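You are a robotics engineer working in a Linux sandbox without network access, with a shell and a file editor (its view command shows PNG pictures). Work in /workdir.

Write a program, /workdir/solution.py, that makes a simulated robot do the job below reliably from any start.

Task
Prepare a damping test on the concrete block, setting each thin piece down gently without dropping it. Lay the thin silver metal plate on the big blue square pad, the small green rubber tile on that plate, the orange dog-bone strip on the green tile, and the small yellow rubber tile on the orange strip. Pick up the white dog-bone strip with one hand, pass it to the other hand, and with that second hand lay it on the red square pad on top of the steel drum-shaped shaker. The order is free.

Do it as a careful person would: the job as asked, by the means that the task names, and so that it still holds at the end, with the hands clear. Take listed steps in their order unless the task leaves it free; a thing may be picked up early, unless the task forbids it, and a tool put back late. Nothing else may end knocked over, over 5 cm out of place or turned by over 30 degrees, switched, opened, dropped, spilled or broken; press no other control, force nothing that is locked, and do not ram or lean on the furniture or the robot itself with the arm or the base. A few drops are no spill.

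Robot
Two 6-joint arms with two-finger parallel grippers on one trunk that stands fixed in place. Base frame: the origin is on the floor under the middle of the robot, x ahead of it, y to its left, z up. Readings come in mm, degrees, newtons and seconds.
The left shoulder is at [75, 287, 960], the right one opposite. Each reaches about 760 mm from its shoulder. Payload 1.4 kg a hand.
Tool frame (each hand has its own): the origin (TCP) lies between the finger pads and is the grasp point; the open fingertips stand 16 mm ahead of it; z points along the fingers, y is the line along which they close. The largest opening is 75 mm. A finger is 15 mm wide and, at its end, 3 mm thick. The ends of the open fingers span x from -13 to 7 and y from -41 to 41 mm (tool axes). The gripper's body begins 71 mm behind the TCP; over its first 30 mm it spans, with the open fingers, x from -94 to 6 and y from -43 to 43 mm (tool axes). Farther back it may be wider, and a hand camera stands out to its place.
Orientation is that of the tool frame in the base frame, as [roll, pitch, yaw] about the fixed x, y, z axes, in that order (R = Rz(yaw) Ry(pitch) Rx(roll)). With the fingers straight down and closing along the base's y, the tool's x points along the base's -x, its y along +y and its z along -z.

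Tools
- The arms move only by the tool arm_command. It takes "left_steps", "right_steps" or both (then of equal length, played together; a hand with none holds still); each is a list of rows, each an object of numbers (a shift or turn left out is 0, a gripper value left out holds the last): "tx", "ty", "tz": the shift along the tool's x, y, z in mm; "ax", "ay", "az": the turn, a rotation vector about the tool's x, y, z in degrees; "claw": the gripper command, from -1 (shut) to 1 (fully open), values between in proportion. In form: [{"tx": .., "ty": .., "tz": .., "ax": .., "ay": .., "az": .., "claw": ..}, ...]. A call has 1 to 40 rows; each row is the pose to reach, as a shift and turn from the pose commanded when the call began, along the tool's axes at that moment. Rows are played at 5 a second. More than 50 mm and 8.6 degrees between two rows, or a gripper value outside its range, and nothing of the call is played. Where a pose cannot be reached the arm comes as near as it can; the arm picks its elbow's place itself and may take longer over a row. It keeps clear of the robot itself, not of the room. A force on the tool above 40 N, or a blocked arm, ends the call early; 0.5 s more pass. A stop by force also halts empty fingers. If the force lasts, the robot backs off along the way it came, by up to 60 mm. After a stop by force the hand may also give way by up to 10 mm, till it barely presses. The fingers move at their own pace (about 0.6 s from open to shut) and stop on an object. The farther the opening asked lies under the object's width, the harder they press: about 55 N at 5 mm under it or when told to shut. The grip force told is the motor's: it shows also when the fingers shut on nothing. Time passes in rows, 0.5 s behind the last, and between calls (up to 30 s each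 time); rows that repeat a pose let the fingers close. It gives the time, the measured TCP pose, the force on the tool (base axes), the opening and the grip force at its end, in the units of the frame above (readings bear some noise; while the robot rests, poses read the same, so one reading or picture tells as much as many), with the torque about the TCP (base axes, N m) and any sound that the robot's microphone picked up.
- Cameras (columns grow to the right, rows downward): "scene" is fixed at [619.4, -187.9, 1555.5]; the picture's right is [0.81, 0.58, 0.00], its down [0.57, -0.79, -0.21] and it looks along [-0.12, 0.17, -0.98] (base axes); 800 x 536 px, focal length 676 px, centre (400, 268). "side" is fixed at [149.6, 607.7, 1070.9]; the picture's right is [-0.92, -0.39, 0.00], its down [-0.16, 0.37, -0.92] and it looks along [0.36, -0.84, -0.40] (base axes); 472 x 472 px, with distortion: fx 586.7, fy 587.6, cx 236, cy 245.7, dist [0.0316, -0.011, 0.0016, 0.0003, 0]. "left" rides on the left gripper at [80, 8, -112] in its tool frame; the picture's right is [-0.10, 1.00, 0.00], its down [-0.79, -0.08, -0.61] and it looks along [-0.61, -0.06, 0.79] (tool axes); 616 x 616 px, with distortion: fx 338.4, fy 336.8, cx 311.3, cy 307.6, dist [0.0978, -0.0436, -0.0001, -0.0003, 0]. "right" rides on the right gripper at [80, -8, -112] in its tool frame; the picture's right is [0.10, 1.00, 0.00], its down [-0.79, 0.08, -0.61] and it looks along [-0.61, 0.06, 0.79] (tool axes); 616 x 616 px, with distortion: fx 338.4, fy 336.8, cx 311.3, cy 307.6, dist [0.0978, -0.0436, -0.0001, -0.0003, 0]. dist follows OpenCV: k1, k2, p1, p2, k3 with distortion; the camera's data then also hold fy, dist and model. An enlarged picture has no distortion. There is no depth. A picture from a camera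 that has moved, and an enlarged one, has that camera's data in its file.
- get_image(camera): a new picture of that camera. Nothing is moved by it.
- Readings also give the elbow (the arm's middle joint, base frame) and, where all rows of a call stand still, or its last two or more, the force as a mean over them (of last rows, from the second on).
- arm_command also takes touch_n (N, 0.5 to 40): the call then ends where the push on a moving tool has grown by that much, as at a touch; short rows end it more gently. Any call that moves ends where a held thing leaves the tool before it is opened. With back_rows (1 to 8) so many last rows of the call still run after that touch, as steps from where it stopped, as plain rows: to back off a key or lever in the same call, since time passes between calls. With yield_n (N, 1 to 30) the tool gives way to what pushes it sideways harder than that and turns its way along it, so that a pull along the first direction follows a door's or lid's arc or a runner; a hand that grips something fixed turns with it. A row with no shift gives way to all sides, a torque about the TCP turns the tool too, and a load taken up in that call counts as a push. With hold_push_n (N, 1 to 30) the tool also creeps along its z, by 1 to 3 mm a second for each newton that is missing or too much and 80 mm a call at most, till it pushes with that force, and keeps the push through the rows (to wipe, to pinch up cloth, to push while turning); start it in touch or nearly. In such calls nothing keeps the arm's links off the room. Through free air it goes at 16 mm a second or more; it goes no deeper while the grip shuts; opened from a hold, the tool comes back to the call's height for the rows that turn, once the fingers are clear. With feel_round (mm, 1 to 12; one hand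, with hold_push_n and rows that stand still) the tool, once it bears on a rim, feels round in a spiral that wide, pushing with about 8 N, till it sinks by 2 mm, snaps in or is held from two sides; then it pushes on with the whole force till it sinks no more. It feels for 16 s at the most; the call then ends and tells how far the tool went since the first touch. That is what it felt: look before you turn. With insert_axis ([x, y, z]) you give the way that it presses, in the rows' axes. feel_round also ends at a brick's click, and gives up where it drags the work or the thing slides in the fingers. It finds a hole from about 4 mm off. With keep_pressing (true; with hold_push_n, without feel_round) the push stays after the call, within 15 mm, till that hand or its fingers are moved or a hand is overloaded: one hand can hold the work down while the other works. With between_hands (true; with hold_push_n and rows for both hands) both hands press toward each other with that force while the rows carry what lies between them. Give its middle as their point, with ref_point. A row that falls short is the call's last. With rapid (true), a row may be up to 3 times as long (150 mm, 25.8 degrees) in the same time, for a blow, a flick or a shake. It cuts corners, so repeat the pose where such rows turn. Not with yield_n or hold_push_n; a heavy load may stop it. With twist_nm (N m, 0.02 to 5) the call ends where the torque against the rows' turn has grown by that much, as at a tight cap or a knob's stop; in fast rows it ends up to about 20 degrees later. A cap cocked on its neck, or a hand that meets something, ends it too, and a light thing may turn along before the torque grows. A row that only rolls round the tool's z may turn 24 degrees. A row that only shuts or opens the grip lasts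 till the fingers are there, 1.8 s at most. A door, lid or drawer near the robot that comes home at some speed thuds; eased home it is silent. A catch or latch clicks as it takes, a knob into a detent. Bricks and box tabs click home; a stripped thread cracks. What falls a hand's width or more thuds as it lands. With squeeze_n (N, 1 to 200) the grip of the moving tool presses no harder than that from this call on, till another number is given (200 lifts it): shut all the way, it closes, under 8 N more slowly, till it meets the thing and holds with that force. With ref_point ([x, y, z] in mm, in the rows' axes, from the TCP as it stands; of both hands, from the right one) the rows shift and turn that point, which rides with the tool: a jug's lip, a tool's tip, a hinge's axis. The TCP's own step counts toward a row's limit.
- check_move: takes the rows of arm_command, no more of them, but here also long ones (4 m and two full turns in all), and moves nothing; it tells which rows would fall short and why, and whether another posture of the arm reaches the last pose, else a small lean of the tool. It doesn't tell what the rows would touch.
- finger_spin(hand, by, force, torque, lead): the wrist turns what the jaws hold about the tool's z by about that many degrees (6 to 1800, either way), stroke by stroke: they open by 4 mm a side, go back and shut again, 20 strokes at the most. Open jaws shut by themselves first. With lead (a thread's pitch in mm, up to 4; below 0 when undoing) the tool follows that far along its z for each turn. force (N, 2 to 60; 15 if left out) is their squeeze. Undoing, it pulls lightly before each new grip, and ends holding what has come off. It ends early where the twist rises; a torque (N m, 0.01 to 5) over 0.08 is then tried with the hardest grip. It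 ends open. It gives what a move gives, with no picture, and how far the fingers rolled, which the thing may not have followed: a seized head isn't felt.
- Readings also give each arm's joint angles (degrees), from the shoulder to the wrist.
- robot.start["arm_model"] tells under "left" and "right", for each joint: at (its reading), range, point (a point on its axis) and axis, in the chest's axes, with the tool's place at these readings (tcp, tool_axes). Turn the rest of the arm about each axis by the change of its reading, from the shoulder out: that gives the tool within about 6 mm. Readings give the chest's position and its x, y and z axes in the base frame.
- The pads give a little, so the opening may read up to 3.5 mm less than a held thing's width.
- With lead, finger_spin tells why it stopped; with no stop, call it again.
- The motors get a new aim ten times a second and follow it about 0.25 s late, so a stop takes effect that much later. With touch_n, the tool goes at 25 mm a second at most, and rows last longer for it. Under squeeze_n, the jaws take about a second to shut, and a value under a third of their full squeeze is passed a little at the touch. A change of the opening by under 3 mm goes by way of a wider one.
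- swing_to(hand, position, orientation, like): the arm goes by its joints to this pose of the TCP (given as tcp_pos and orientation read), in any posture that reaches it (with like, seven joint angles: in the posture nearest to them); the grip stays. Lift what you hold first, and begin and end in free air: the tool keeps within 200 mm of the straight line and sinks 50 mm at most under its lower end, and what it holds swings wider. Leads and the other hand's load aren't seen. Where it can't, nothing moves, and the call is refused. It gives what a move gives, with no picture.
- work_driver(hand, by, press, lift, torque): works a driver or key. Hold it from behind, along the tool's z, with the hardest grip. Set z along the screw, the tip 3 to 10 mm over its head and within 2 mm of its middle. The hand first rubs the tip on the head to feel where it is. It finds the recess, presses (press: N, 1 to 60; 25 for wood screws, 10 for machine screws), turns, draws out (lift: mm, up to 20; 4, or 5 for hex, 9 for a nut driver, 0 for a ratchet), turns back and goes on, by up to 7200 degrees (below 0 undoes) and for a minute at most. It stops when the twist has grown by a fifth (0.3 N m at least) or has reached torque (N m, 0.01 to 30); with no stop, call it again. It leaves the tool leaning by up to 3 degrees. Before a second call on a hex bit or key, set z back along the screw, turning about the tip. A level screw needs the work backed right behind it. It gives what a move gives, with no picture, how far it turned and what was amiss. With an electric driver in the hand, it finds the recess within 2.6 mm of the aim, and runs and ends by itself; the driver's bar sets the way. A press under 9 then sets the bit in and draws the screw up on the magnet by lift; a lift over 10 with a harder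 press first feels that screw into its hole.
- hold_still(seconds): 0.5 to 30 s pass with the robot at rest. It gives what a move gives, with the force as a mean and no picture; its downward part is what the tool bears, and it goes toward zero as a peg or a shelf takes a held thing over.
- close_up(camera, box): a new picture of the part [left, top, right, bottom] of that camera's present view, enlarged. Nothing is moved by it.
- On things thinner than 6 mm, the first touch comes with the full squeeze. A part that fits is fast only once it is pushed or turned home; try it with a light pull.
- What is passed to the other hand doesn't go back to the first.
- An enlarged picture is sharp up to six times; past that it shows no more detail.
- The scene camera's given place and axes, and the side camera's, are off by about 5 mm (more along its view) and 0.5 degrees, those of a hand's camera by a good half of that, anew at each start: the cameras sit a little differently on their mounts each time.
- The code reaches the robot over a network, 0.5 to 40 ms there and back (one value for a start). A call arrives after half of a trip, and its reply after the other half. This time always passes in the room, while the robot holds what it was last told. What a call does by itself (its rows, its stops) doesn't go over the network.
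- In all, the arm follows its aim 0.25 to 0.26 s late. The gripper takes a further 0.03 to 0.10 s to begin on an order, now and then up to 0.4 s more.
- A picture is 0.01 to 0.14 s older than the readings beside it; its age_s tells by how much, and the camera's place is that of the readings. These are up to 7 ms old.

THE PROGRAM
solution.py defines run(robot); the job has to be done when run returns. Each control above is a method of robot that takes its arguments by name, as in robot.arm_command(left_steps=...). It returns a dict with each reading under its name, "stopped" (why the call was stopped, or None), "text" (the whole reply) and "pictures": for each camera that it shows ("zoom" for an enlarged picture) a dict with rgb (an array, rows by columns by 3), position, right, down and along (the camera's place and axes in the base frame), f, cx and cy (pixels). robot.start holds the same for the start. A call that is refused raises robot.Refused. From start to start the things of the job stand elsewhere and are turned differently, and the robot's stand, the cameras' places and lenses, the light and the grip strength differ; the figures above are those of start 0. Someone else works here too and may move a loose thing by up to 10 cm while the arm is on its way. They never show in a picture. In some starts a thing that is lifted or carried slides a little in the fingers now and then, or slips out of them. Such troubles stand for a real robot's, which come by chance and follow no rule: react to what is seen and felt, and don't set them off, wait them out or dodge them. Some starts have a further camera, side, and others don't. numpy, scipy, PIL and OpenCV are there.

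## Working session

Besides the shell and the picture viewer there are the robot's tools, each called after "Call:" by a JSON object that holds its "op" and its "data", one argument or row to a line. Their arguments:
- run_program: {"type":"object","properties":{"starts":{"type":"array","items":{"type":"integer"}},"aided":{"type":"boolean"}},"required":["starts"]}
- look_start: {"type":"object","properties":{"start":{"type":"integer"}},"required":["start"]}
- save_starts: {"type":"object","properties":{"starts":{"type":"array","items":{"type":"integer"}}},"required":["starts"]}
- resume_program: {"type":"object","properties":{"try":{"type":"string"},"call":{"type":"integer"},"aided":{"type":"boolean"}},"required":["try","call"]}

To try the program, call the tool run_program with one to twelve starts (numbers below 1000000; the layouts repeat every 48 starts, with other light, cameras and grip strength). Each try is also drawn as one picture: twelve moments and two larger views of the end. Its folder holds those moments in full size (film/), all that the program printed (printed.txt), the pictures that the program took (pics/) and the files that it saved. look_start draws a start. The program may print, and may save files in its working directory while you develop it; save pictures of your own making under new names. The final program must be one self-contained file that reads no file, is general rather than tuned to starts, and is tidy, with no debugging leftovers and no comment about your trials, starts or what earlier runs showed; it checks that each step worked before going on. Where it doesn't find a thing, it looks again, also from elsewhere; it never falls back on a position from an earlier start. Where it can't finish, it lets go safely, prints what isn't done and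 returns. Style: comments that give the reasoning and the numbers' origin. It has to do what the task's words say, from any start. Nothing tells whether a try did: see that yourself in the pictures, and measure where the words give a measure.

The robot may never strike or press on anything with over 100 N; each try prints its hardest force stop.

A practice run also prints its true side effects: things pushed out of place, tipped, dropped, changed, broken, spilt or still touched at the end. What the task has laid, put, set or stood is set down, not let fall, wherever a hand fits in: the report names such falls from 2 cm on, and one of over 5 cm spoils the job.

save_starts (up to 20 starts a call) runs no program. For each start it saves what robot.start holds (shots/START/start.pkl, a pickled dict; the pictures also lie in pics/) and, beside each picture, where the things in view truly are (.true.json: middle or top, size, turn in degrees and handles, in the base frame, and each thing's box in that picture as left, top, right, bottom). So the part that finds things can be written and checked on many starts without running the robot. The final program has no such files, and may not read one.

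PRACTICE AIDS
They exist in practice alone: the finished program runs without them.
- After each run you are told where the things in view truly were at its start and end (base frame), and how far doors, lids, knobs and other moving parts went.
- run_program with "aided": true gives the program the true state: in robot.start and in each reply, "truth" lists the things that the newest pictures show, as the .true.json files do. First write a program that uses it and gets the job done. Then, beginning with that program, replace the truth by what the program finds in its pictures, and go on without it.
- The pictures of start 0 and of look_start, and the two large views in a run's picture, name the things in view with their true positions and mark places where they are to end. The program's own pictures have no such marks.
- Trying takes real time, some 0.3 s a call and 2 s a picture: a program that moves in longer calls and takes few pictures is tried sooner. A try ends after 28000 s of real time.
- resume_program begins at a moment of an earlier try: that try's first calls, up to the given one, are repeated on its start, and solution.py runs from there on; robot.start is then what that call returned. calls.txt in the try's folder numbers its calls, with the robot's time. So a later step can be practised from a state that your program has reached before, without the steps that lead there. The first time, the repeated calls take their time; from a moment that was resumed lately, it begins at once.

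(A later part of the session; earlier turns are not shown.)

```bash
cd /workdir && cat src/p7_job.py
```

```text
# ----------------------------------------------------------------------------
# The job
# ----------------------------------------------------------------------------
STACK = ("plate", "green", "orange", "yellow")
# How far from the middle of its goal a piece may lie (mm) and still be well borne up.
LEEWAY = {"white": 30, "plate": 12, "green": 11, "orange": 10, "yellow": 12}
PATIENCE = 16  # steps spent on a piece before it is given up; it needs two or three
# Where to look for a lost piece (bench frame): all round the board, the robot's side first.
HAUNTS = ((-190, 90), (-190, -90), (-60, 225), (-110, -225), (70, 225), (40, -215))


class Job:
    def __init__(self, robot):
        self.robot = robot
        self.arms = [Arm(robot, side) for side in ("left", "right")]
        self.arms[0].partner, self.arms[1].partner = self.arms[::-1]
        self.watch = Watch(robot, self.arms)
        self.failures = {name: [] for name in GOAL}  # the grasps that have failed, and where the piece lay
        self.spent = dict.fromkeys(GOAL, 0)
        self.hunts = dict.fromkeys(PIECES, 0)
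        self.second_hand = None  # the arm that the white strip has been passed to
        self.at_work = set()  # the arms whose fingers are close to something

    @property
    def world(self):
        return self.watch.world

    def placed(self, name):
        pieces, goal = self.world.pieces, GOAL[name]
        if name not in pieces or goal not in pieces or goal in GOAL and not self.placed(goal):
            return False
        offset = pieces[name][:3, 3] - self.world.top(goal)[:3, 3]
        return abs(offset[2]) < 1 and norm(offset[:2]) < LEEWAY[name] and (name != "white" or bool(self.second_hand))

    def pile(self, name):
        """A piece and those that it has been laid on."""
        return {name} | (self.pile(GOAL[name]) if name in GOAL and self.placed(name) else set())

    def lies(self, name):
        """The pose of a piece, unless the newest picture has shown that it is not there."""
        if name in self.watch.refuted or name not in self.world.pieces:
            raise Trouble(f"the {name} piece is gone from its place")
        return self.world.pieces[name]

    def check_seen(self, name):
        """The newest picture must have shown the piece, or those on which it lies hidden."""
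        if not self.pile(name) & self.watch.confirmed:
            raise Trouble(f"the {name} piece is not to be seen in its place")

    def moved(self, name, before):
        if name not in self.world.pieces:
            return True
        change = untwist(inv(before) @ self.world.pieces[name])
        return norm(change[:3]) > 10 or abs(change[5]) > 8

    # Getting about

    def way(self, arm, tool):
        return plan_path(self.world, arm, arm.tool(), tool, max(arm.opening, arm.gape), arm.load_spheres(), arm.partner.body())

    def travel(self, arm, tool, pace=38.0):
        corners = self.way(arm, tool)
        if corners is None:
            raise Trouble(f"the {arm.side} arm has no free way")
        arm.follow(corners, pace * (0.7 if arm.load else 1))
        self.at_work.discard(arm)

    def park(self, arm):
        tool = resting_pose(self.world, arm)
        if not arm.load and norm(arm.miss(tool)[:3]) > 100:
            self.travel(arm, tool)

    # Finding things

    def begin(self):
        """Finds the rig from above, or failing that from a hand, and measures both arms against it."""
        views = {camera: View(self.robot.start["pictures"][camera], gains) for camera, gains in self.watch.gains.items()}
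        for arm in self.arms:
            arm.anchor()
        found = self.watch.survey(views["scene"])
        # The hands may hide the pad. They start above all that stands here, so they can swing aside,
        # and then lean forward to look for themselves.
        for azimuth, pitch, cameras in ((10, 80, ["scene"]), (-15, 55, ["left", "right"])):
            if not found:
                for arm, outward in zip(self.arms, (1, -1)):
                    arm.straight(arm.forward(np.array([outward * azimuth, 0, 88, pitch, 0, 0])), 30)
                views = {camera: self.watch.picture(camera) for camera in ("scene", "left", "right")}
                found = any(self.watch.survey(copy.copy(views[camera])) for camera in cameras)
        if not found:
            raise Trouble("the shaker was not found")
        for arm in self.arms:
            self.watch.look(arm, True, views[arm.side])

    def overview(self):
        for arm in self.arms:
            self.park(arm)
        for camera in ("scene", "side"):
            if camera == "scene" or camera in self.watch.gains and self.watch.missing():
                self.watch.update(self.watch.picture(camera), FIXED_CAMERA, seeking=True)

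    def hunt(self, name):
        """Looks for a piece where it was last, then with the fixed cameras, then all round the shaker."""
        self.hunts[name] += 1
        last = self.watch.last_seen.get(name)
        haunts = list(apply(self.world.bench, [(x, y, BLOCK_TOP) for x, y in HAUNTS]))
        if last is not None:
            haunts.sort(key=lambda point: norm(point[:2] - last[:2]))
        for count, point in enumerate([last, None] + haunts):
            if name in self.world.pieces:
                return
            if count == 1:
                self.overview()
            elif point is not None:
                found = vantage(self.world, [arm for arm in self.arms if not arm.load], self.world.ground(point))
                if found:
                    self.park(found[0].partner)
                    if self.way(*found) is not None:
                        self.travel(*found)
                        self.watch.look(found[0], seeking=True)
            if count == 2:
                self.watch.last_seen.pop(name, None)
        if name not in self.world.pieces:
            raise Trouble(f"the {name} piece was not found")

    # Picking up

    def fetch(self, name):
        for lost in self.watch.missing():
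            # A piece that is not needed yet could still be in the way.
            if lost in (name, GOAL[name]) or not self.hunts[lost]:
                return self.hunt(lost)
        above = [n for n in self.world.upon(name) + self.world.upon(GOAL[name]) if n != name and n in GOAL]
        if above:
            return self.clear_away(above[0])
        shunned = {key for place, key in self.failures[name] if not self.moved(name, place)}
        if name != "white":
            plan = plan_move(self.world, self.arms, name, shunned)
        else:
            # Once passed, the strip stays with the second hand if that can take it up and lay it.
            plan = self.second_hand and plan_move(self.world, [self.second_hand], name, shunned)
            if not plan:
                self.second_hand, plan = None, plan_white(self.world, self.arms, shunned)
        if plan:
            self.pick(*plan[1:])
        elif shunned:
            self.failures[name].clear()
        else:
            self.clear_away(name)

    def clear_away(self, name):
        """Takes a piece, or the topmost one on it, to a free part of the block."""
        while self.world.upon(name):
            name = self.world.upon(name)[0]
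        picks = [(s, arm, g) for arm in self.arms for s, g in ranked_picks(self.world, name, arm)[:1]]
        if not picks:
            self.watch.forget(name)  # so that it is looked at again
            raise Trouble(f"no hand can take the {name} piece")
        _, arm, grasp = max(picks, key=lambda e: e[0])
        self.pick(arm, grasp)
        if arm.load:
            self.put_away(arm)

    def pick(self, arm, grasp):
        """Takes a piece, or returns empty-handed if the plan no longer suits what is seen from near by."""
        name, planned = grasp.name, self.world.pieces[grasp.name]

        def aim(height):
            return raised(self.lies(name) @ grasp.tool(), height)

        def room():
            return margin(self.world, arm, (self.world.pieces[name] @ grasp.tool())[None], grasp.opening, skip=(name,))[0]

        expected = room()
        self.park(arm.partner)
        arm.gape = grasp.opening
        self.travel(arm, standoff(self.world, arm, planned @ grasp.tool(), planned[:3, 3], grasp.opening))
        self.watch.look(arm, seeking=True)
        if self.moved(name, planned) or room() < min(expected - 0.25, 0.5):
            return
        self.failures[name].append((planned, (arm.side, grasp.heading) + grasp.key()))  # until it has worked
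        self.check_seen(name)
        if norm(arm.miss(aim(30))[:3]) > 50:
            self.travel(arm, aim(40), 25)
            self.watch.look(arm, seeking=True)
        self.at_work.add(arm)
        for attempt in range(3):
            arm.straight(aim(SIZE[name][2] + 7), 14)
            self.watch.look(arm)
            arm.settle(aim(SIZE[name][2] + 6), 2.0)
            if grasp.height or not arm.touch_down(aim(0)):  # an overhanging tab has nothing under it
                arm.straight(aim(0), 5)
            elif name in STRIPS and not grasp.lean:
                arm.relax(0.6)  # on the thin plate, or leaning, the tips must go on pressing as they close
            self.watch.look(arm)
            miss = arm.tip() - apply(aim(0), TIP)
            if norm(miss[:2]) < 5 and miss[2] < 3.5:
                break
        lay = self.lies(name)
        arm.grip(0)
        if not arm.holds(grasp.width):
            raise Trouble(f"the fingers shut to {arm.opening:.0f} mm on the {name} piece")
        self.failures[name].pop()
        arm.take(name, grasp.width, grasp.hold(inv(lay) @ arm.tool()), 0.7 + abs(grasp.lean) / 16)
        self.watch.forget(name)
        arm.follow(way_up(self.world, arm, arm.tool(), arm.width, arm.load_spheres()), 7)
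        self.at_work.discard(arm)
        self.watch.look(arm)

    # Laying down

    def choose_lay(self, arm):
        """The held piece's pose on its goal, or None."""
        name = arm.load
        lays = ranked_lays(self.world, name, arm, arm.hold, arm.width, self.world.top(GOAL[name]))
        if lays and name == "orange" and "yellow" in self.world.pieces:
            # The strip overhangs the stack, and must leave room to take the yellow tile and to lay it.
            def outlook(lay):
                plan = plan_move(self.world.changed(orange=lay[1]), self.arms, "yellow")
                return min(lay[0], 0.7) + min(plan[0], 0.6) if plan else -9
            lays = [max([lay for lay in lays if lay[0] > lays[0][0] - 0.4][:9], key=outlook)]
        return lays[0][1] if lays else None

    def lay(self, arm):
        goal = GOAL[arm.load]
        if goal not in self.world.pieces:
            return self.hunt(goal)
        planned, place = self.world.pieces[goal], self.choose_lay(arm)
        if place is None:
            return self.put_away(arm)
        on_goal = inv(planned) @ place
        self.approach(arm, place)
        if self.moved(goal, planned):
            return
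        if goal in self.watch.refuted:
            return self.watch.forget(goal)
        self.check_seen(goal)
        if arm.room(arm.inverse(self.world.pieces[goal] @ on_goal @ inv(arm.hold))) < 3:
            place = self.choose_lay(arm)  # now that the arm's error is known here
            on_goal = on_goal if place is None else inv(self.world.pieces[goal]) @ place
        self.set_down(arm, lambda: self.lies(goal) @ on_goal, goal)

    def put_away(self, arm):
        """Lays the held piece on a free part of the block, from where it can be taken anew."""
        place = free_lay(self.world, arm, arm.load, arm.hold, arm.width)
        if place is None:
            raise Trouble(f"there is no room to put the {arm.load} piece down")
        self.approach(arm, place)
        self.set_down(arm, lambda: place)

    def approach(self, arm, place):
        self.park(arm.partner)
        self.travel(arm, standoff(self.world, arm, raised(place @ inv(arm.hold), -10), place[:3, 3], arm.width,
                                  arm.load_spheres(), 28))
        self.watch.look(arm, seeking=True)
        self.check_hold(arm)

    def check_hold(self, arm):
        """Where a picture has suggested that the held piece has slid, takes another from higher up."""
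        if arm.rival:
            arm.straight(raised(arm.tool(), 25))
            self.watch.look(arm, seeking=True)

    def set_down(self, arm, place, goal=None):
        """Lowers the held piece until it is borne, and lets go. `place` tells where, by the newest pictures."""
        name = arm.load
        rise = 0.0  # how much higher than expected the piece, or a fingertip under it, has met the surface

        def aim(height):
            return raised(place() @ inv(arm.hold), height + rise)

        def offset():
            return apply(arm.tool(), arm.hold[:3, 3]) - place()[:3, 3]

        def fits(attempt):
            """Each further go may drag what lies beneath, so ever more is allowed; but the yellow tile must
            balance on the strip's neck, which leaves 4 mm to either side."""
            across = offset() @ self.world.pieces[goal][:3, 1] if name == "yellow" and goal else 0
            allowed = 15 if not goal else 8 if name == "white" else 4.5
            return norm(offset()[:2]) < allowed + 1.5 * attempt and abs(across) < 1.5 + 0.4 * attempt \
                and offset()[2] < 4 + rise

        if norm(arm.miss(aim(20))[:3]) > 40:
            self.travel(arm, aim(28), 25)
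            self.watch.look(arm, seeking=True)
        self.at_work.add(arm)
        for attempt in range(5):
            arm.straight(aim(7), 10)
            self.watch.look(arm)
            arm.settle(aim(5), 1.2, 3)
            borne, met = arm.touch_down(aim(0)), offset()[2]
            arm.relax()
            self.watch.look(arm)
            if borne and fits(attempt):
                break
            rise = np.clip(met, -5, 14)
        else:
            raise Trouble(f"the {name} piece did not come to rest in its place")
        lies = arm.tool() @ arm.hold
        arm.load = None
        self.watch.put(name, flat(*lies[:2, 3], place()[2, 3], yaw_of(lies)), lying(3))
        arm.grip(arm.width + 10)
        arm.straight(raised(arm.tool(), 40), 8)
        self.at_work.discard(arm)
        self.watch.look(arm, seeking=True)

    # The handover

    def hand_over(self, giver):
        taker = giver.partner
        plan = plan_handover(self.world, giver, taker, giver.hold, giver.width, second_grasps(self.world, taker))
        if plan is None:
            return self.put_away(giver)
        _, place, grasp = plan

        def aim(back):
            # The tips may go a little past the strip's underside, as the tab will overhang the pad.
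            return self.lies("white") @ grasp.tool() @ pose((0, 0, 1.5 - back))

        self.park(taker)
        self.travel(giver, place @ inv(giver.hold))
        self.watch.look(giver, seeking=True)
        self.check_hold(giver)
        try:
            self.watch.put("white", giver.tool() @ giver.hold, spread(4, 4, 4, 2, 2, 3))
            taker.gape = 44
            # From a little higher the camera sees more of the strip's face.
            self.travel(taker, raised(aim(BACK_OFF), 35 * (grasp.tilt < 60)))
            self.watch.look(taker, seeking=True)
            self.check_seen("white")
            self.at_work.add(taker)
            taker.straight(aim(20), 10)
            self.watch.look(taker)
            taker.settle(aim(18))
            taker.straight(aim(0), 6)
            self.watch.look(taker)
            taker.settle(aim(0))
            taker.grip(0)
            if not taker.holds(grasp.width):
                raise Trouble("the second hand missed the white strip")
            taker.take("white", grasp.width, grasp.hold(inv(self.world.pieces["white"]) @ taker.tool()), 1)
        finally:
            self.watch.forget("white")
        giver.load, self.second_hand, self.at_work = None, taker, {giver}
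        giver.grip(giver.width + 16)
        giver.straight(giver.tool() @ pose((0, 0, -BACK_OFF)), 12)
        self.park(giver)
        self.watch.look(taker, seeking=True)

    # The whole

    def recover(self):
        """After a trouble: frees the fingers, draws the hands back and looks at what has become of things."""
        for arm in self.arms:
            if arm.dropped:
                self.watch.forget(*arm.dropped)
            if arm.dropped or arm.adrift or arm in self.at_work:
                arm.dropped = None
                if not arm.load:
                    arm.grip(max(arm.gape, arm.opening + 12))
                if arm in self.at_work:
                    arm.straight(raised(arm.tool(), 40), 8)
                    self.at_work.discard(arm)
                if arm.adrift:
                    arm.anchor()
                self.watch.look(arm, seeking=True)

    def undone(self):
        return [name for name in ("white",) + STACK if not self.placed(name)]

    def next_piece(self):
        """A held piece; else the white strip, as no stack is in the way yet, unless it keeps failing."""
        held = [arm.load for arm in self.arms if arm.load]
        undone = self.undone()
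        ready = held or [n for n in undone if GOAL[n] not in undone]
        return min((n for n in ready if self.spent[n] < PATIENCE), key=lambda n: self.spent[n] // 8, default=None)

    def step(self, name):
        self.spent[name] += 1
        self.recover()
        holder = next((arm for arm in self.arms if arm.load), None)
        if holder is None:
            return self.fetch(name)
        self.check_hold(holder)
        if name == "white" and holder is not self.second_hand:
            self.hand_over(holder)
        elif GOAL[name] in self.undone():
            self.put_away(holder)
        else:
            self.lay(holder)

    def finish(self):
        """Empties the hands, takes them away and looks at the result."""
        self.recover()
        for arm in self.arms:
            if arm.load:
                self.put_away(arm)
        self.overview()

    def work(self):
        self.begin()
        finishes = 0
        while finishes < 6:
            name = self.next_piece()
            try:
                if name:
                    self.step(name)
                else:
                    finishes += 1
                    self.finish()
                    if not self.next_piece():
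                        return
            except (Trouble, self.robot.Refused) as trouble:
                print(f"Setback: {trouble}.")


def run(robot):
    job = Job(robot)
    try:
        job.work()
    except Trouble as trouble:
        print(f"Nothing is done: {trouble}.")
        return
    for name in job.undone():
        print(f"Not done: the {name} piece does not lie on the {GOAL[name]} one.")
    if not job.undone():
        print("Done: the stack stands on the blue pad and the white strip lies on the red pad.")
```

```bash
cd /workdir && cat src/p6_watch.py && cat src/p1_model.py
```

```text
# ----------------------------------------------------------------------------
# Keeping track of the pieces
# ----------------------------------------------------------------------------
PIECES = ("red", "blue", "green", "yellow", "orange", "white", "plate")  # the easiest to find come first
FIXED_CAMERA = spread(8, 8, 8, 0.7, 0.7, 0.7)  # told as 5 mm and 0.5 degrees


def lying(sigma):
    """Covariance of a piece that lies flat at a known height."""
    return spread(sigma, sigma, 0, 0, 0, sigma)


class Watch:
    """The pieces' places, kept up from pictures. Every picture also measures the arm that took it."""

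    def __init__(self, robot, arms):
        self.robot, self.arms = robot, arms
        self.gains = {camera: colour_gains(picture) for camera, picture in robot.start["pictures"].items()}
        self.world = None
        self.doubt = {}      # covariance of each piece's pose
        self.last_seen = {}  # where a piece was when it went missing
        self.confirmed, self.refuted = set(), set()  # the pieces that the newest picture did and did not bear out

    def put(self, name, M, doubt):
        self.world, self.doubt[name] = self.world.changed(**{name: M}), doubt
        self.refuted.discard(name)

    def forget(self, name, near=None):
        if near is not None or name in self.world.pieces:
            self.last_seen[name] = self.world.pieces[name][:3, 3] if near is None else near
        self.world = self.world.changed(**{name: None})

    def carried(self, name):
        return any(arm.load == name for arm in self.arms)

    def missing(self):
        return [n for n in PIECES if n not in self.world.pieces and not self.carried(n)]

    def picture(self, camera):
        return View(self.robot.get_image(camera=camera)["pictures"][camera], self.gains[camera])

    def others(self, name, grow=0.5):
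        return [h for n, M in self.world.pieces.items() if n != name for h in piece_hulls(n, M, grow)]

    def find(self, view, name, hulls):
        """Searches for a piece on the block, the board and the other pieces: within 150 mm of where it was,
        as it may have been moved by 100, or else out to the block's corners."""
        world = self.world.changed(**{name: None})
        grounds = [world.block, world.board] + [piece_solids(n, M)[0] for n, M in world.pieces.items()]
        middle, reach = self.last_seen.get(name, world.bench[:3, 3]), 150 if name in self.last_seen else 400
        finds = []
        for ground in grounds if name in self.last_seen else grounds[:2]:
            centre, span = (middle, reach) if ground is world.block else (ground.place[:3, 3], norm(ground.half[:2]))
            if norm(centre[:2] - middle[:2]) > reach + span:
                continue
            higher = [s for s in grounds + world.rig if s.top > ground.top + 1]

            def allowed(points):
                free = np.min([s.distance(points + (0, 0, 1)) for s in higher], 0) > 0
                return free & (ground.distance(points) < 12) & view.overlooks(points)

            # Wood could pass for the orange strip, and its grain for the edges of the others.
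            board = [solid_hull(world.board, 2)] * (ground is world.block or name == "orange")
            finds.append(recognise(view, name, (*centre[:2], ground.top), span, hulls + self.others(name) + board,
                                   allowed=allowed, solids=higher))
        return max(filter(None, finds), key=lambda item: item.quality, default=None)

    def sight(self, view, name, hulls):
        """The share of a piece's edges that a picture should show, if it is near enough to tell."""
        item = Item(name, self.world.pieces[name], None)
        item.edges(view, hulls + self.others(name, 0.8))
        return item.seen * (view.pixel_size(item.pose[:3, 3]) < 2.6)

    def steady(self, view, covariance, hulls):
        """Puts the camera roughly right by the pieces that are found near their places."""
        found = {}
        for name, M in self.world.pieces.items():
            if self.sight(view, name, hulls) > 0.35:
                reach = 30 + norm(M[:3, 3] - view.camera[:3, 3]) / 12  # what 5 degrees make at that distance
                masks = hulls + [solid_hull(self.world.board, 2)] * (name == "orange")
                item = recognise(view, name, M[:3, 3], reach, masks, yaw_of(M) + np.arange(-12, 13, 6))
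                if item:
                    found[name] = item.pose[:3, 3]
        align(view, covariance, {n: self.world.pieces[n][:3, 3] for n in found}, found)

    def check_load(self, view, arm, hulls):
        """Fits the held piece. Where that turns out poor it may have slid or swung, and is searched for. But an
        edge in the background can pass for one of its own, so a find must hold good in a picture from elsewhere."""
        tool = arm.tool()
        hulls = hulls + hand_hulls(tool, arm.opening) + self.others(arm.load, -1)

        def fitted(M, doubt, play, reaches):
            item = Item(arm.load, M, doubt + play_in_fingers(arm.hold, play))
            fit(copy.copy(view), [item], EXACT, hulls, reaches=reaches)
            item.quality = item.count * (item.support - 0.35)  # a pose must not win by hiding its edges
            return item

        best = fitted(tool @ arm.hold, arm.hold_doubt, 0.4, (3.5, 2.5, 1.5, 1))
        wanted = max(1.3 * best.quality, 0) + 4
        if arm.rival and norm(tool[:3, 3] - arm.rival[2]) > 15:
            item, arm.rival = fitted(tool @ arm.rival[0], arm.rival[1], 0.2, (1, 1)), None
            if item.support > 0.65 and item.quality > wanted:
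                best, wanted = item, 1.3 * item.quality + 4
        if best.support < 0.7 and not arm.rival:
            for M in search_hand(view, arm.load, tool, arm.hold, hulls):
                item = fitted(M, arm.hold_doubt, 1.5, (1.5, 1.5, 1, 1))
                if item.support > 0.7 and item.quality > wanted:
                    arm.rival, wanted = (inv(tool) @ item.pose, item.covariance, tool[:3, 3]), item.quality
        if best.confirmed():
            arm.hold, arm.hold_doubt = inv(tool) @ best.pose, best.covariance

    def update(self, view, covariance, arm=None, seeking=False):
        """Fits all that is known to a picture from an arm's camera or a fixed one. Seeking, it allows for
        a camera that is well off and for pieces that have been moved."""
        expected, riding = view.camera, []
        hulls = [solid_hull(s, 1) for s in self.world.rig + TRUNK]
        hulls += [h for other in self.arms if other is not arm for h in other.hulls()]
        if arm:
            riding += hand_hulls(inv(expected) @ arm.tool(), arm.opening)
        if arm and arm.load:
            self.check_load(view, arm, hulls)
            riding += piece_hulls(arm.load, inv(expected) @ arm.tool() @ arm.hold, 1)

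        def hiding():
            return hulls + [h @ inv(view.camera) for h in riding]

        def fitted():
            items = [Item(n, M, self.doubt[n] + lying(2 if seeking else 0.3)) for n, M in self.world.pieces.items()]
            items.append(Item("board", raised(self.world.bench, BLOCK_TOP), spread(1.5, 1.5, 0, 0, 0, 0.4)))
            reaches = (9, 7, 5, 3.5, 2.5, 1.5, 1)[0 if seeking else 2:]
            return items, fit(view, items, covariance, hulls, riding, reaches, expected)

        if seeking:
            self.steady(view, covariance, hiding())
        items, left = fitted()
        if seeking:
            changed = False
            for item in items[:-1]:
                if item.support < 0.65 and not self.world.upon(item.name) and not self.carried(item.name) \
                        and self.sight(view, item.name, hiding()) > 0.35:
                    changed |= self.refind(view, item, hiding())
            for name in self.missing():
                found = self.find(view, name, hiding())
                if found:
                    self.put(name, found.pose, lying(6))
                    changed = True
            if changed:
                items, left = fitted()
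        self.confirmed = {item.name for item in items if item.confirmed()}
        self.refuted = {item.name for item in items[:-1] if item.seen > 0.3 and item.support < 0.25
                        and self.sight(view, item.name, hiding()) > 0.3}
        if arm and self.confirmed:
            arm.learn(view.camera, left)
        for item in filter(Item.confirmed, items):
            if item.name == "board":
                self.world = World(raised(item.pose, -BLOCK_TOP), self.world.pieces)
            else:
                self.put(item.name, item.pose, item.covariance)
        return items

    def refind(self, view, item, hulls):
        """Searches for a piece that does not fit its place, and tells whether that changed anything."""
        place = self.last_seen[item.name] = self.world.pieces[item.name][:3, 3]
        if not view.overlooks(place):
            return False
        found = self.find(view, item.name, hulls)
        if found and found.seen > 0.5 and found.support > item.support + 0.15:
            self.put(item.name, found.pose, lying(6))
        elif item.support < 0.25 and item.seen > 0.6 and view.pixel_size(place) < 1.2:
            self.forget(item.name)  # a place counts as empty only from near by
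        else:
            return False
        return True

    def look(self, arm, seeking=False, view=None):
        view = view or self.picture(arm.side)
        arm.place_camera(view)
        self.update(view, arm.camera_covariance(), arm, seeking)
        return view

    def survey(self, view):
        """Finds the rig in a picture from above, and the pieces round it."""
        found = find_bench(view, [h for arm in self.arms for h in arm.hulls()])
        if found:
            self.world = World(found[0], {})
            self.put("red", found[1], lying(3))
            self.update(view, spread(1, 1, 7, 0.3, 0.3, 0.1), seeking=True)
        return bool(found)
import copy
import itertools

import cv2
import numpy as np
from scipy import fft
from scipy.linalg import block_diag
from scipy.spatial import ConvexHull
from scipy.spatial.transform import Rotation

# ----------------------------------------------------------------------------
# Poses (4 x 4 matrices, mm; angles in degrees unless named otherwise)
# ----------------------------------------------------------------------------
inv = np.linalg.inv
norm = np.linalg.norm


def pose(p=(0, 0, 0), R=None):
    p = np.asarray(p, float)
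    lead = p.shape[:-1] if R is None else np.broadcast_shapes(p.shape[:-1], np.shape(R)[:-2])
    M = np.zeros(lead + (4, 4))
    M[..., :3, :3] = np.eye(3) if R is None else R
    M[..., :3, 3] = p
    M[..., 3, 3] = 1
    return M


def turn(axis, angle):
    """Rotation about the x (0), y (1) or z (2) axis; the angle may be an array."""
    a = np.radians(angle)
    i, j = (axis + 1) % 3, (axis + 2) % 3
    M = np.zeros(np.shape(a) + (4, 4))
    M[..., axis, axis] = M[..., 3, 3] = 1
    M[..., i, i] = M[..., j, j] = np.cos(a)
    M[..., j, i] = np.sin(a)
    M[..., i, j] = -np.sin(a)
    return M


def flat(x, y, z, yaw):
    return pose((x, y, z)) @ turn(2, yaw)


def yaw_of(M):
    return np.degrees(np.arctan2(M[..., 1, 0], M[..., 0, 0]))


def wrap(a, period=360):
    return (a + period / 2) % period - period / 2


def ramp(x, low, high):
    return np.clip((x - low) / (high - low), 0, 1)


def apply(M, points):
    return np.asarray(points, float) @ np.swapaxes(M[..., :3, :3], -1, -2) + \
        (M[..., None, :3, 3] if M.ndim > 2 else M[:3, 3])


def twist(v):
    """Pose from a shift (mm) and a rotation vector (degrees)."""
    v = np.asarray(v, float)
    return pose(v[..., :3], Rotation.from_rotvec(v[..., 3:], degrees=True).as_matrix())


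def untwist(M):
    return np.concatenate([M[..., :3, 3], Rotation.from_matrix(M[..., :3, :3]).as_rotvec(degrees=True)], -1)


def raised(M, dz):
    return pose((0, 0, dz)) @ M


# ----------------------------------------------------------------------------
# The arms. Lengths are those of robot.start["arm_model"], turned to the zero
# posture. Joints here: azimuth, shoulder, elbow, wrist pitch, wrist yaw, roll.
# ----------------------------------------------------------------------------
YAW_AXIS = {"left": (60, 300, 960), "right": (60, -300, 960)}
UPPER, FORE, WRIST, HAND = 264.0, (245.0, 60.0), 74.0, (166.3, 44.0)
Q_MIN = np.array([-140, -88, 2, -88, -88, -118.0])
Q_MAX = np.array([140, 118, 175, 88, 88, 118.0])
STRAIGHT = np.degrees(np.arctan2(FORE[1], FORE[0]))  # the elbow's angle at full reach
FLANGE_TO_TCP = pose((HAND[0], 0, -HAND[1])) @ turn(1, 90)


class Chain:
    """An arm's geometry. Its error is an offset of each joint from its reading, and a shift of the whole."""

    def __init__(self, side, error=None):
        self.side, self.error = side, np.zeros(9) if error is None else error

    def frames(self, q):
        """Shoulder, elbow, wrist pitch, wrist yaw and tool frames for joints q (..., 6)."""
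        q = q + self.error[:6]
        shoulder = pose(YAW_AXIS[self.side] + self.error[6:]) @ turn(2, q[..., 0]) @ pose((20, 0, 0)) @ turn(1, q[..., 1])
        elbow = shoulder @ pose((0, 0, UPPER)) @ turn(1, q[..., 2] - 90)
        pitch = elbow @ pose((FORE[0], 0, FORE[1])) @ turn(1, q[..., 3])
        yaw = pitch @ pose((WRIST, 0, 0)) @ turn(2, q[..., 4])
        return shoulder, elbow, pitch, yaw, yaw @ turn(0, q[..., 5]) @ FLANGE_TO_TCP

    def forward(self, q):
        return self.frames(q)[-1]

    def inverse(self, tool):
        """Elbow-up joints for tool poses (..., 4, 4). Out of reach gives a straight elbow."""
        F = tool @ inv(FLANGE_TO_TCP)
        p = F[..., :3, 3] - YAW_AXIS[self.side] - self.error[6:]
        azimuth = np.degrees(np.arctan2(p[..., 1], p[..., 0]))
        R = turn(2, -azimuth) @ F
        pitch = np.arctan2(-R[..., 2, 0], R[..., 0, 0])
        pitch = np.where(pitch < -np.pi / 2, pitch + 2 * np.pi, pitch)
        yaw = np.degrees(np.arcsin(np.clip(R[..., 1, 0], -1, 1)))
        roll = turn(2, -yaw) @ turn(1, -np.degrees(pitch)) @ R
        roll = np.degrees(np.arctan2(roll[..., 2, 1], roll[..., 1, 1]))
        r = np.hypot(p[..., 0], p[..., 1]) - 20 - WRIST * np.cos(pitch)
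        z = p[..., 2] + WRIST * np.sin(pitch)
        fore = np.hypot(*FORE)
        bend = np.arccos(np.clip((r * r + z * z - UPPER ** 2 - fore ** 2) / (2 * UPPER * fore), -1, 1))
        shoulder = np.degrees(np.arctan2(r, z) - np.arctan2(fore * np.sin(bend), UPPER + fore * np.cos(bend)))
        elbow = np.degrees(bend) + STRAIGHT
        q = np.stack([azimuth, shoulder, elbow, np.degrees(pitch) - shoulder - elbow + 90, yaw, roll], -1)
        return q - self.error[:6]

    def room(self, q):
        """Degrees left to the nearest joint limit. Near full reach the arm is restless and hard to
        steer, so each millimetre short of that counts like a degree."""
        bend = np.maximum(q[..., 2] + min(self.error[2], 0) - STRAIGHT, 0)
        short = (UPPER + np.hypot(*FORE)) * (1 - np.cos(np.radians(bend / 2)))
        return np.minimum(np.minimum(q - Q_MIN, Q_MAX - q).min(-1), short - 0.5)

    def spheres(self, q, opening, load=None):
        """Centres (..., n, 3) and radii: the fingers first, and the load (spheres in tool axes) last."""
        F = self.frames(q)
        parts = [(F[4], finger_spheres(opening)), (F[4], PALM), (F[2], LINKS[2]), (F[1], LINKS[1]), (F[0], LINKS[0])]
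        if load is not None:
            parts.append((F[4], load))
        return np.concatenate([apply(M, s[:, :3]) for M, s in parts], -2), np.concatenate([s[:, 3] for _, s in parts])


def beads(a, b, radius, n):
    return np.c_[np.linspace(a, b, n), np.full(n, radius)]


# The robot as spheres (x, y, z, radius), measured in side views of the arm.
# A finger is a wedge: its outline in the tool's x and z, 3 mm thick at the tip
# and 24 mm at the root.
FINGER_OUTLINE = np.array([(7, 16), (-4, 16), (-15, 4), (-30, -13), (-52, -31), (-94, -52), (-94, -71), (7, -71)], float)
TIP = np.array([7.0, 0.0, 16.0])  # the fingers' lowest corner whenever the hand leans forward
FINGER_POINTS = np.array([(6, 15), (-3, 15), (5, 7), (-10, 7), (4, -2), (-18, -2), (3, -13), (-12, -13), (-27, -14),
                          (1, -27), (-20, -25), (-38, -26), (-1, -42), (-27, -42), (-50, -37), (-63, -44), (-75, -50),
                          (-86, -58), (-3, -60), (-30, -60), (-60, -60)], float)
PALM = np.vstack([beads((x, -36, -82), (x, 36, -82), 11, 6) for x in (-84, -64, -44, -24, -4)] +
                 [beads((-44, 0, -110), (-44, 0, -170), 30, 4), beads((-15, 0, -121), (65, 0, -121), 9, 7),
                  [(86, 0, -120, 21), (-80, 0, -110, 18)]])
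LINKS = (beads((0, 0, 0), (0, 0, UPPER), 42, 6),
         np.vstack([beads((30, 0, 45), (FORE[0], 0, FORE[1]), 38, 7)]),
         np.vstack([[(0, 0, 0, 44), (30, 0, 35, 36)], beads((WRIST, 0, 40), (WRIST, 0, 60), 35, 2)]))


def finger_spheres(opening):
    half = (3 + (16 - FINGER_POINTS[:, 1]) * 21 / 73) / 2
    return np.vstack([np.c_[FINGER_POINTS[:, 0], s * (opening / 2 + half), FINGER_POINTS[:, 1], half] for s in (-1, 1)])


N_FINGER = 2 * len(FINGER_POINTS)
N_HAND = N_FINGER + len(PALM) + len(LINKS[2])


class Solid:
    """An upright box (three half sizes) or cylinder (radius, half height)."""

    def __init__(self, place, half):
        self.place, self.half = place, np.array(half, float)
        self.top = place[2, 3] + half[-1]

    def moved(self, M):
        return Solid(M @ self.place, self.half)

    def distance(self, points):
        p = np.abs((points - self.place[:3, 3]) @ self.place[:3, :3])
        if len(self.half) == 2:
            p = np.stack([np.hypot(p[..., 0], p[..., 1]), p[..., 2]], -1)
        d = p - self.half
        return np.sqrt((np.maximum(d, 0) ** 2).sum(-1)) + np.minimum(d.max(-1), 0)


def box(x, y, z, yaw=0.0):
    ranges = np.array([x, y, z], float)
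    return Solid(turn(2, yaw) @ pose(ranges.mean(1)), (ranges[:, 1] - ranges[:, 0]) / 2)


def drum(radius, z):
    return Solid(pose((0, 0, np.mean(z))), (radius, (z[1] - z[0]) / 2))


TRUNK = [box((-65, 172), (-422, 422), (830, 893)), drum(75, (0, 830)), drum(60, (893, 1500))]

# ----------------------------------------------------------------------------
# The fixed rig in the bench frame: origin on the floor under the shaker's
# axis, x along its side plates away from the controls, y to the left. Sizes
# were measured in top views of the rig. Where the rig stands is found anew.
# ----------------------------------------------------------------------------
BLOCK_TOP, BOARD_TOP, TABLE_TOP = 550.0, 572.0, 886.0
BLOCK = box((-253, 283), (-546, 292), (0, BLOCK_TOP), -1.9)
BOARD = box((-135, 135), (-172.5, 172.5), (BLOCK_TOP, BOARD_TOP))
SHAKER = [box((-108, 108), (118, 131), (BOARD_TOP, 875)), box((-108, 108), (-131, -118), (BOARD_TOP, 875)),
          box((-108, 108), (-131, 131), (BOARD_TOP, 586)), drum(107, (600, 864)), drum(36, (864, TABLE_TOP)),
          box((-13, 13), (-143, 143), (741, 767))]
BLOWER = box((170, 285), (10, 170), (BLOCK_TOP, 650), -1.9)
NEIGHBOURS = [BLOWER,
              box((-235, -5), (-535, -275), (BLOCK_TOP, 730), -1.9),   # sweep controller
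              box((125, 185), (-440, -255), (BLOCK_TOP, 730), -1.9),   # sensor posts
              box((15, 290), (185, 1200), (945, 1010), -1.9),          # wing of the model aircraft
              box((-290, 300), (730, 1400), (0, 660), -1.9)]           # the second block and what stands on it
```

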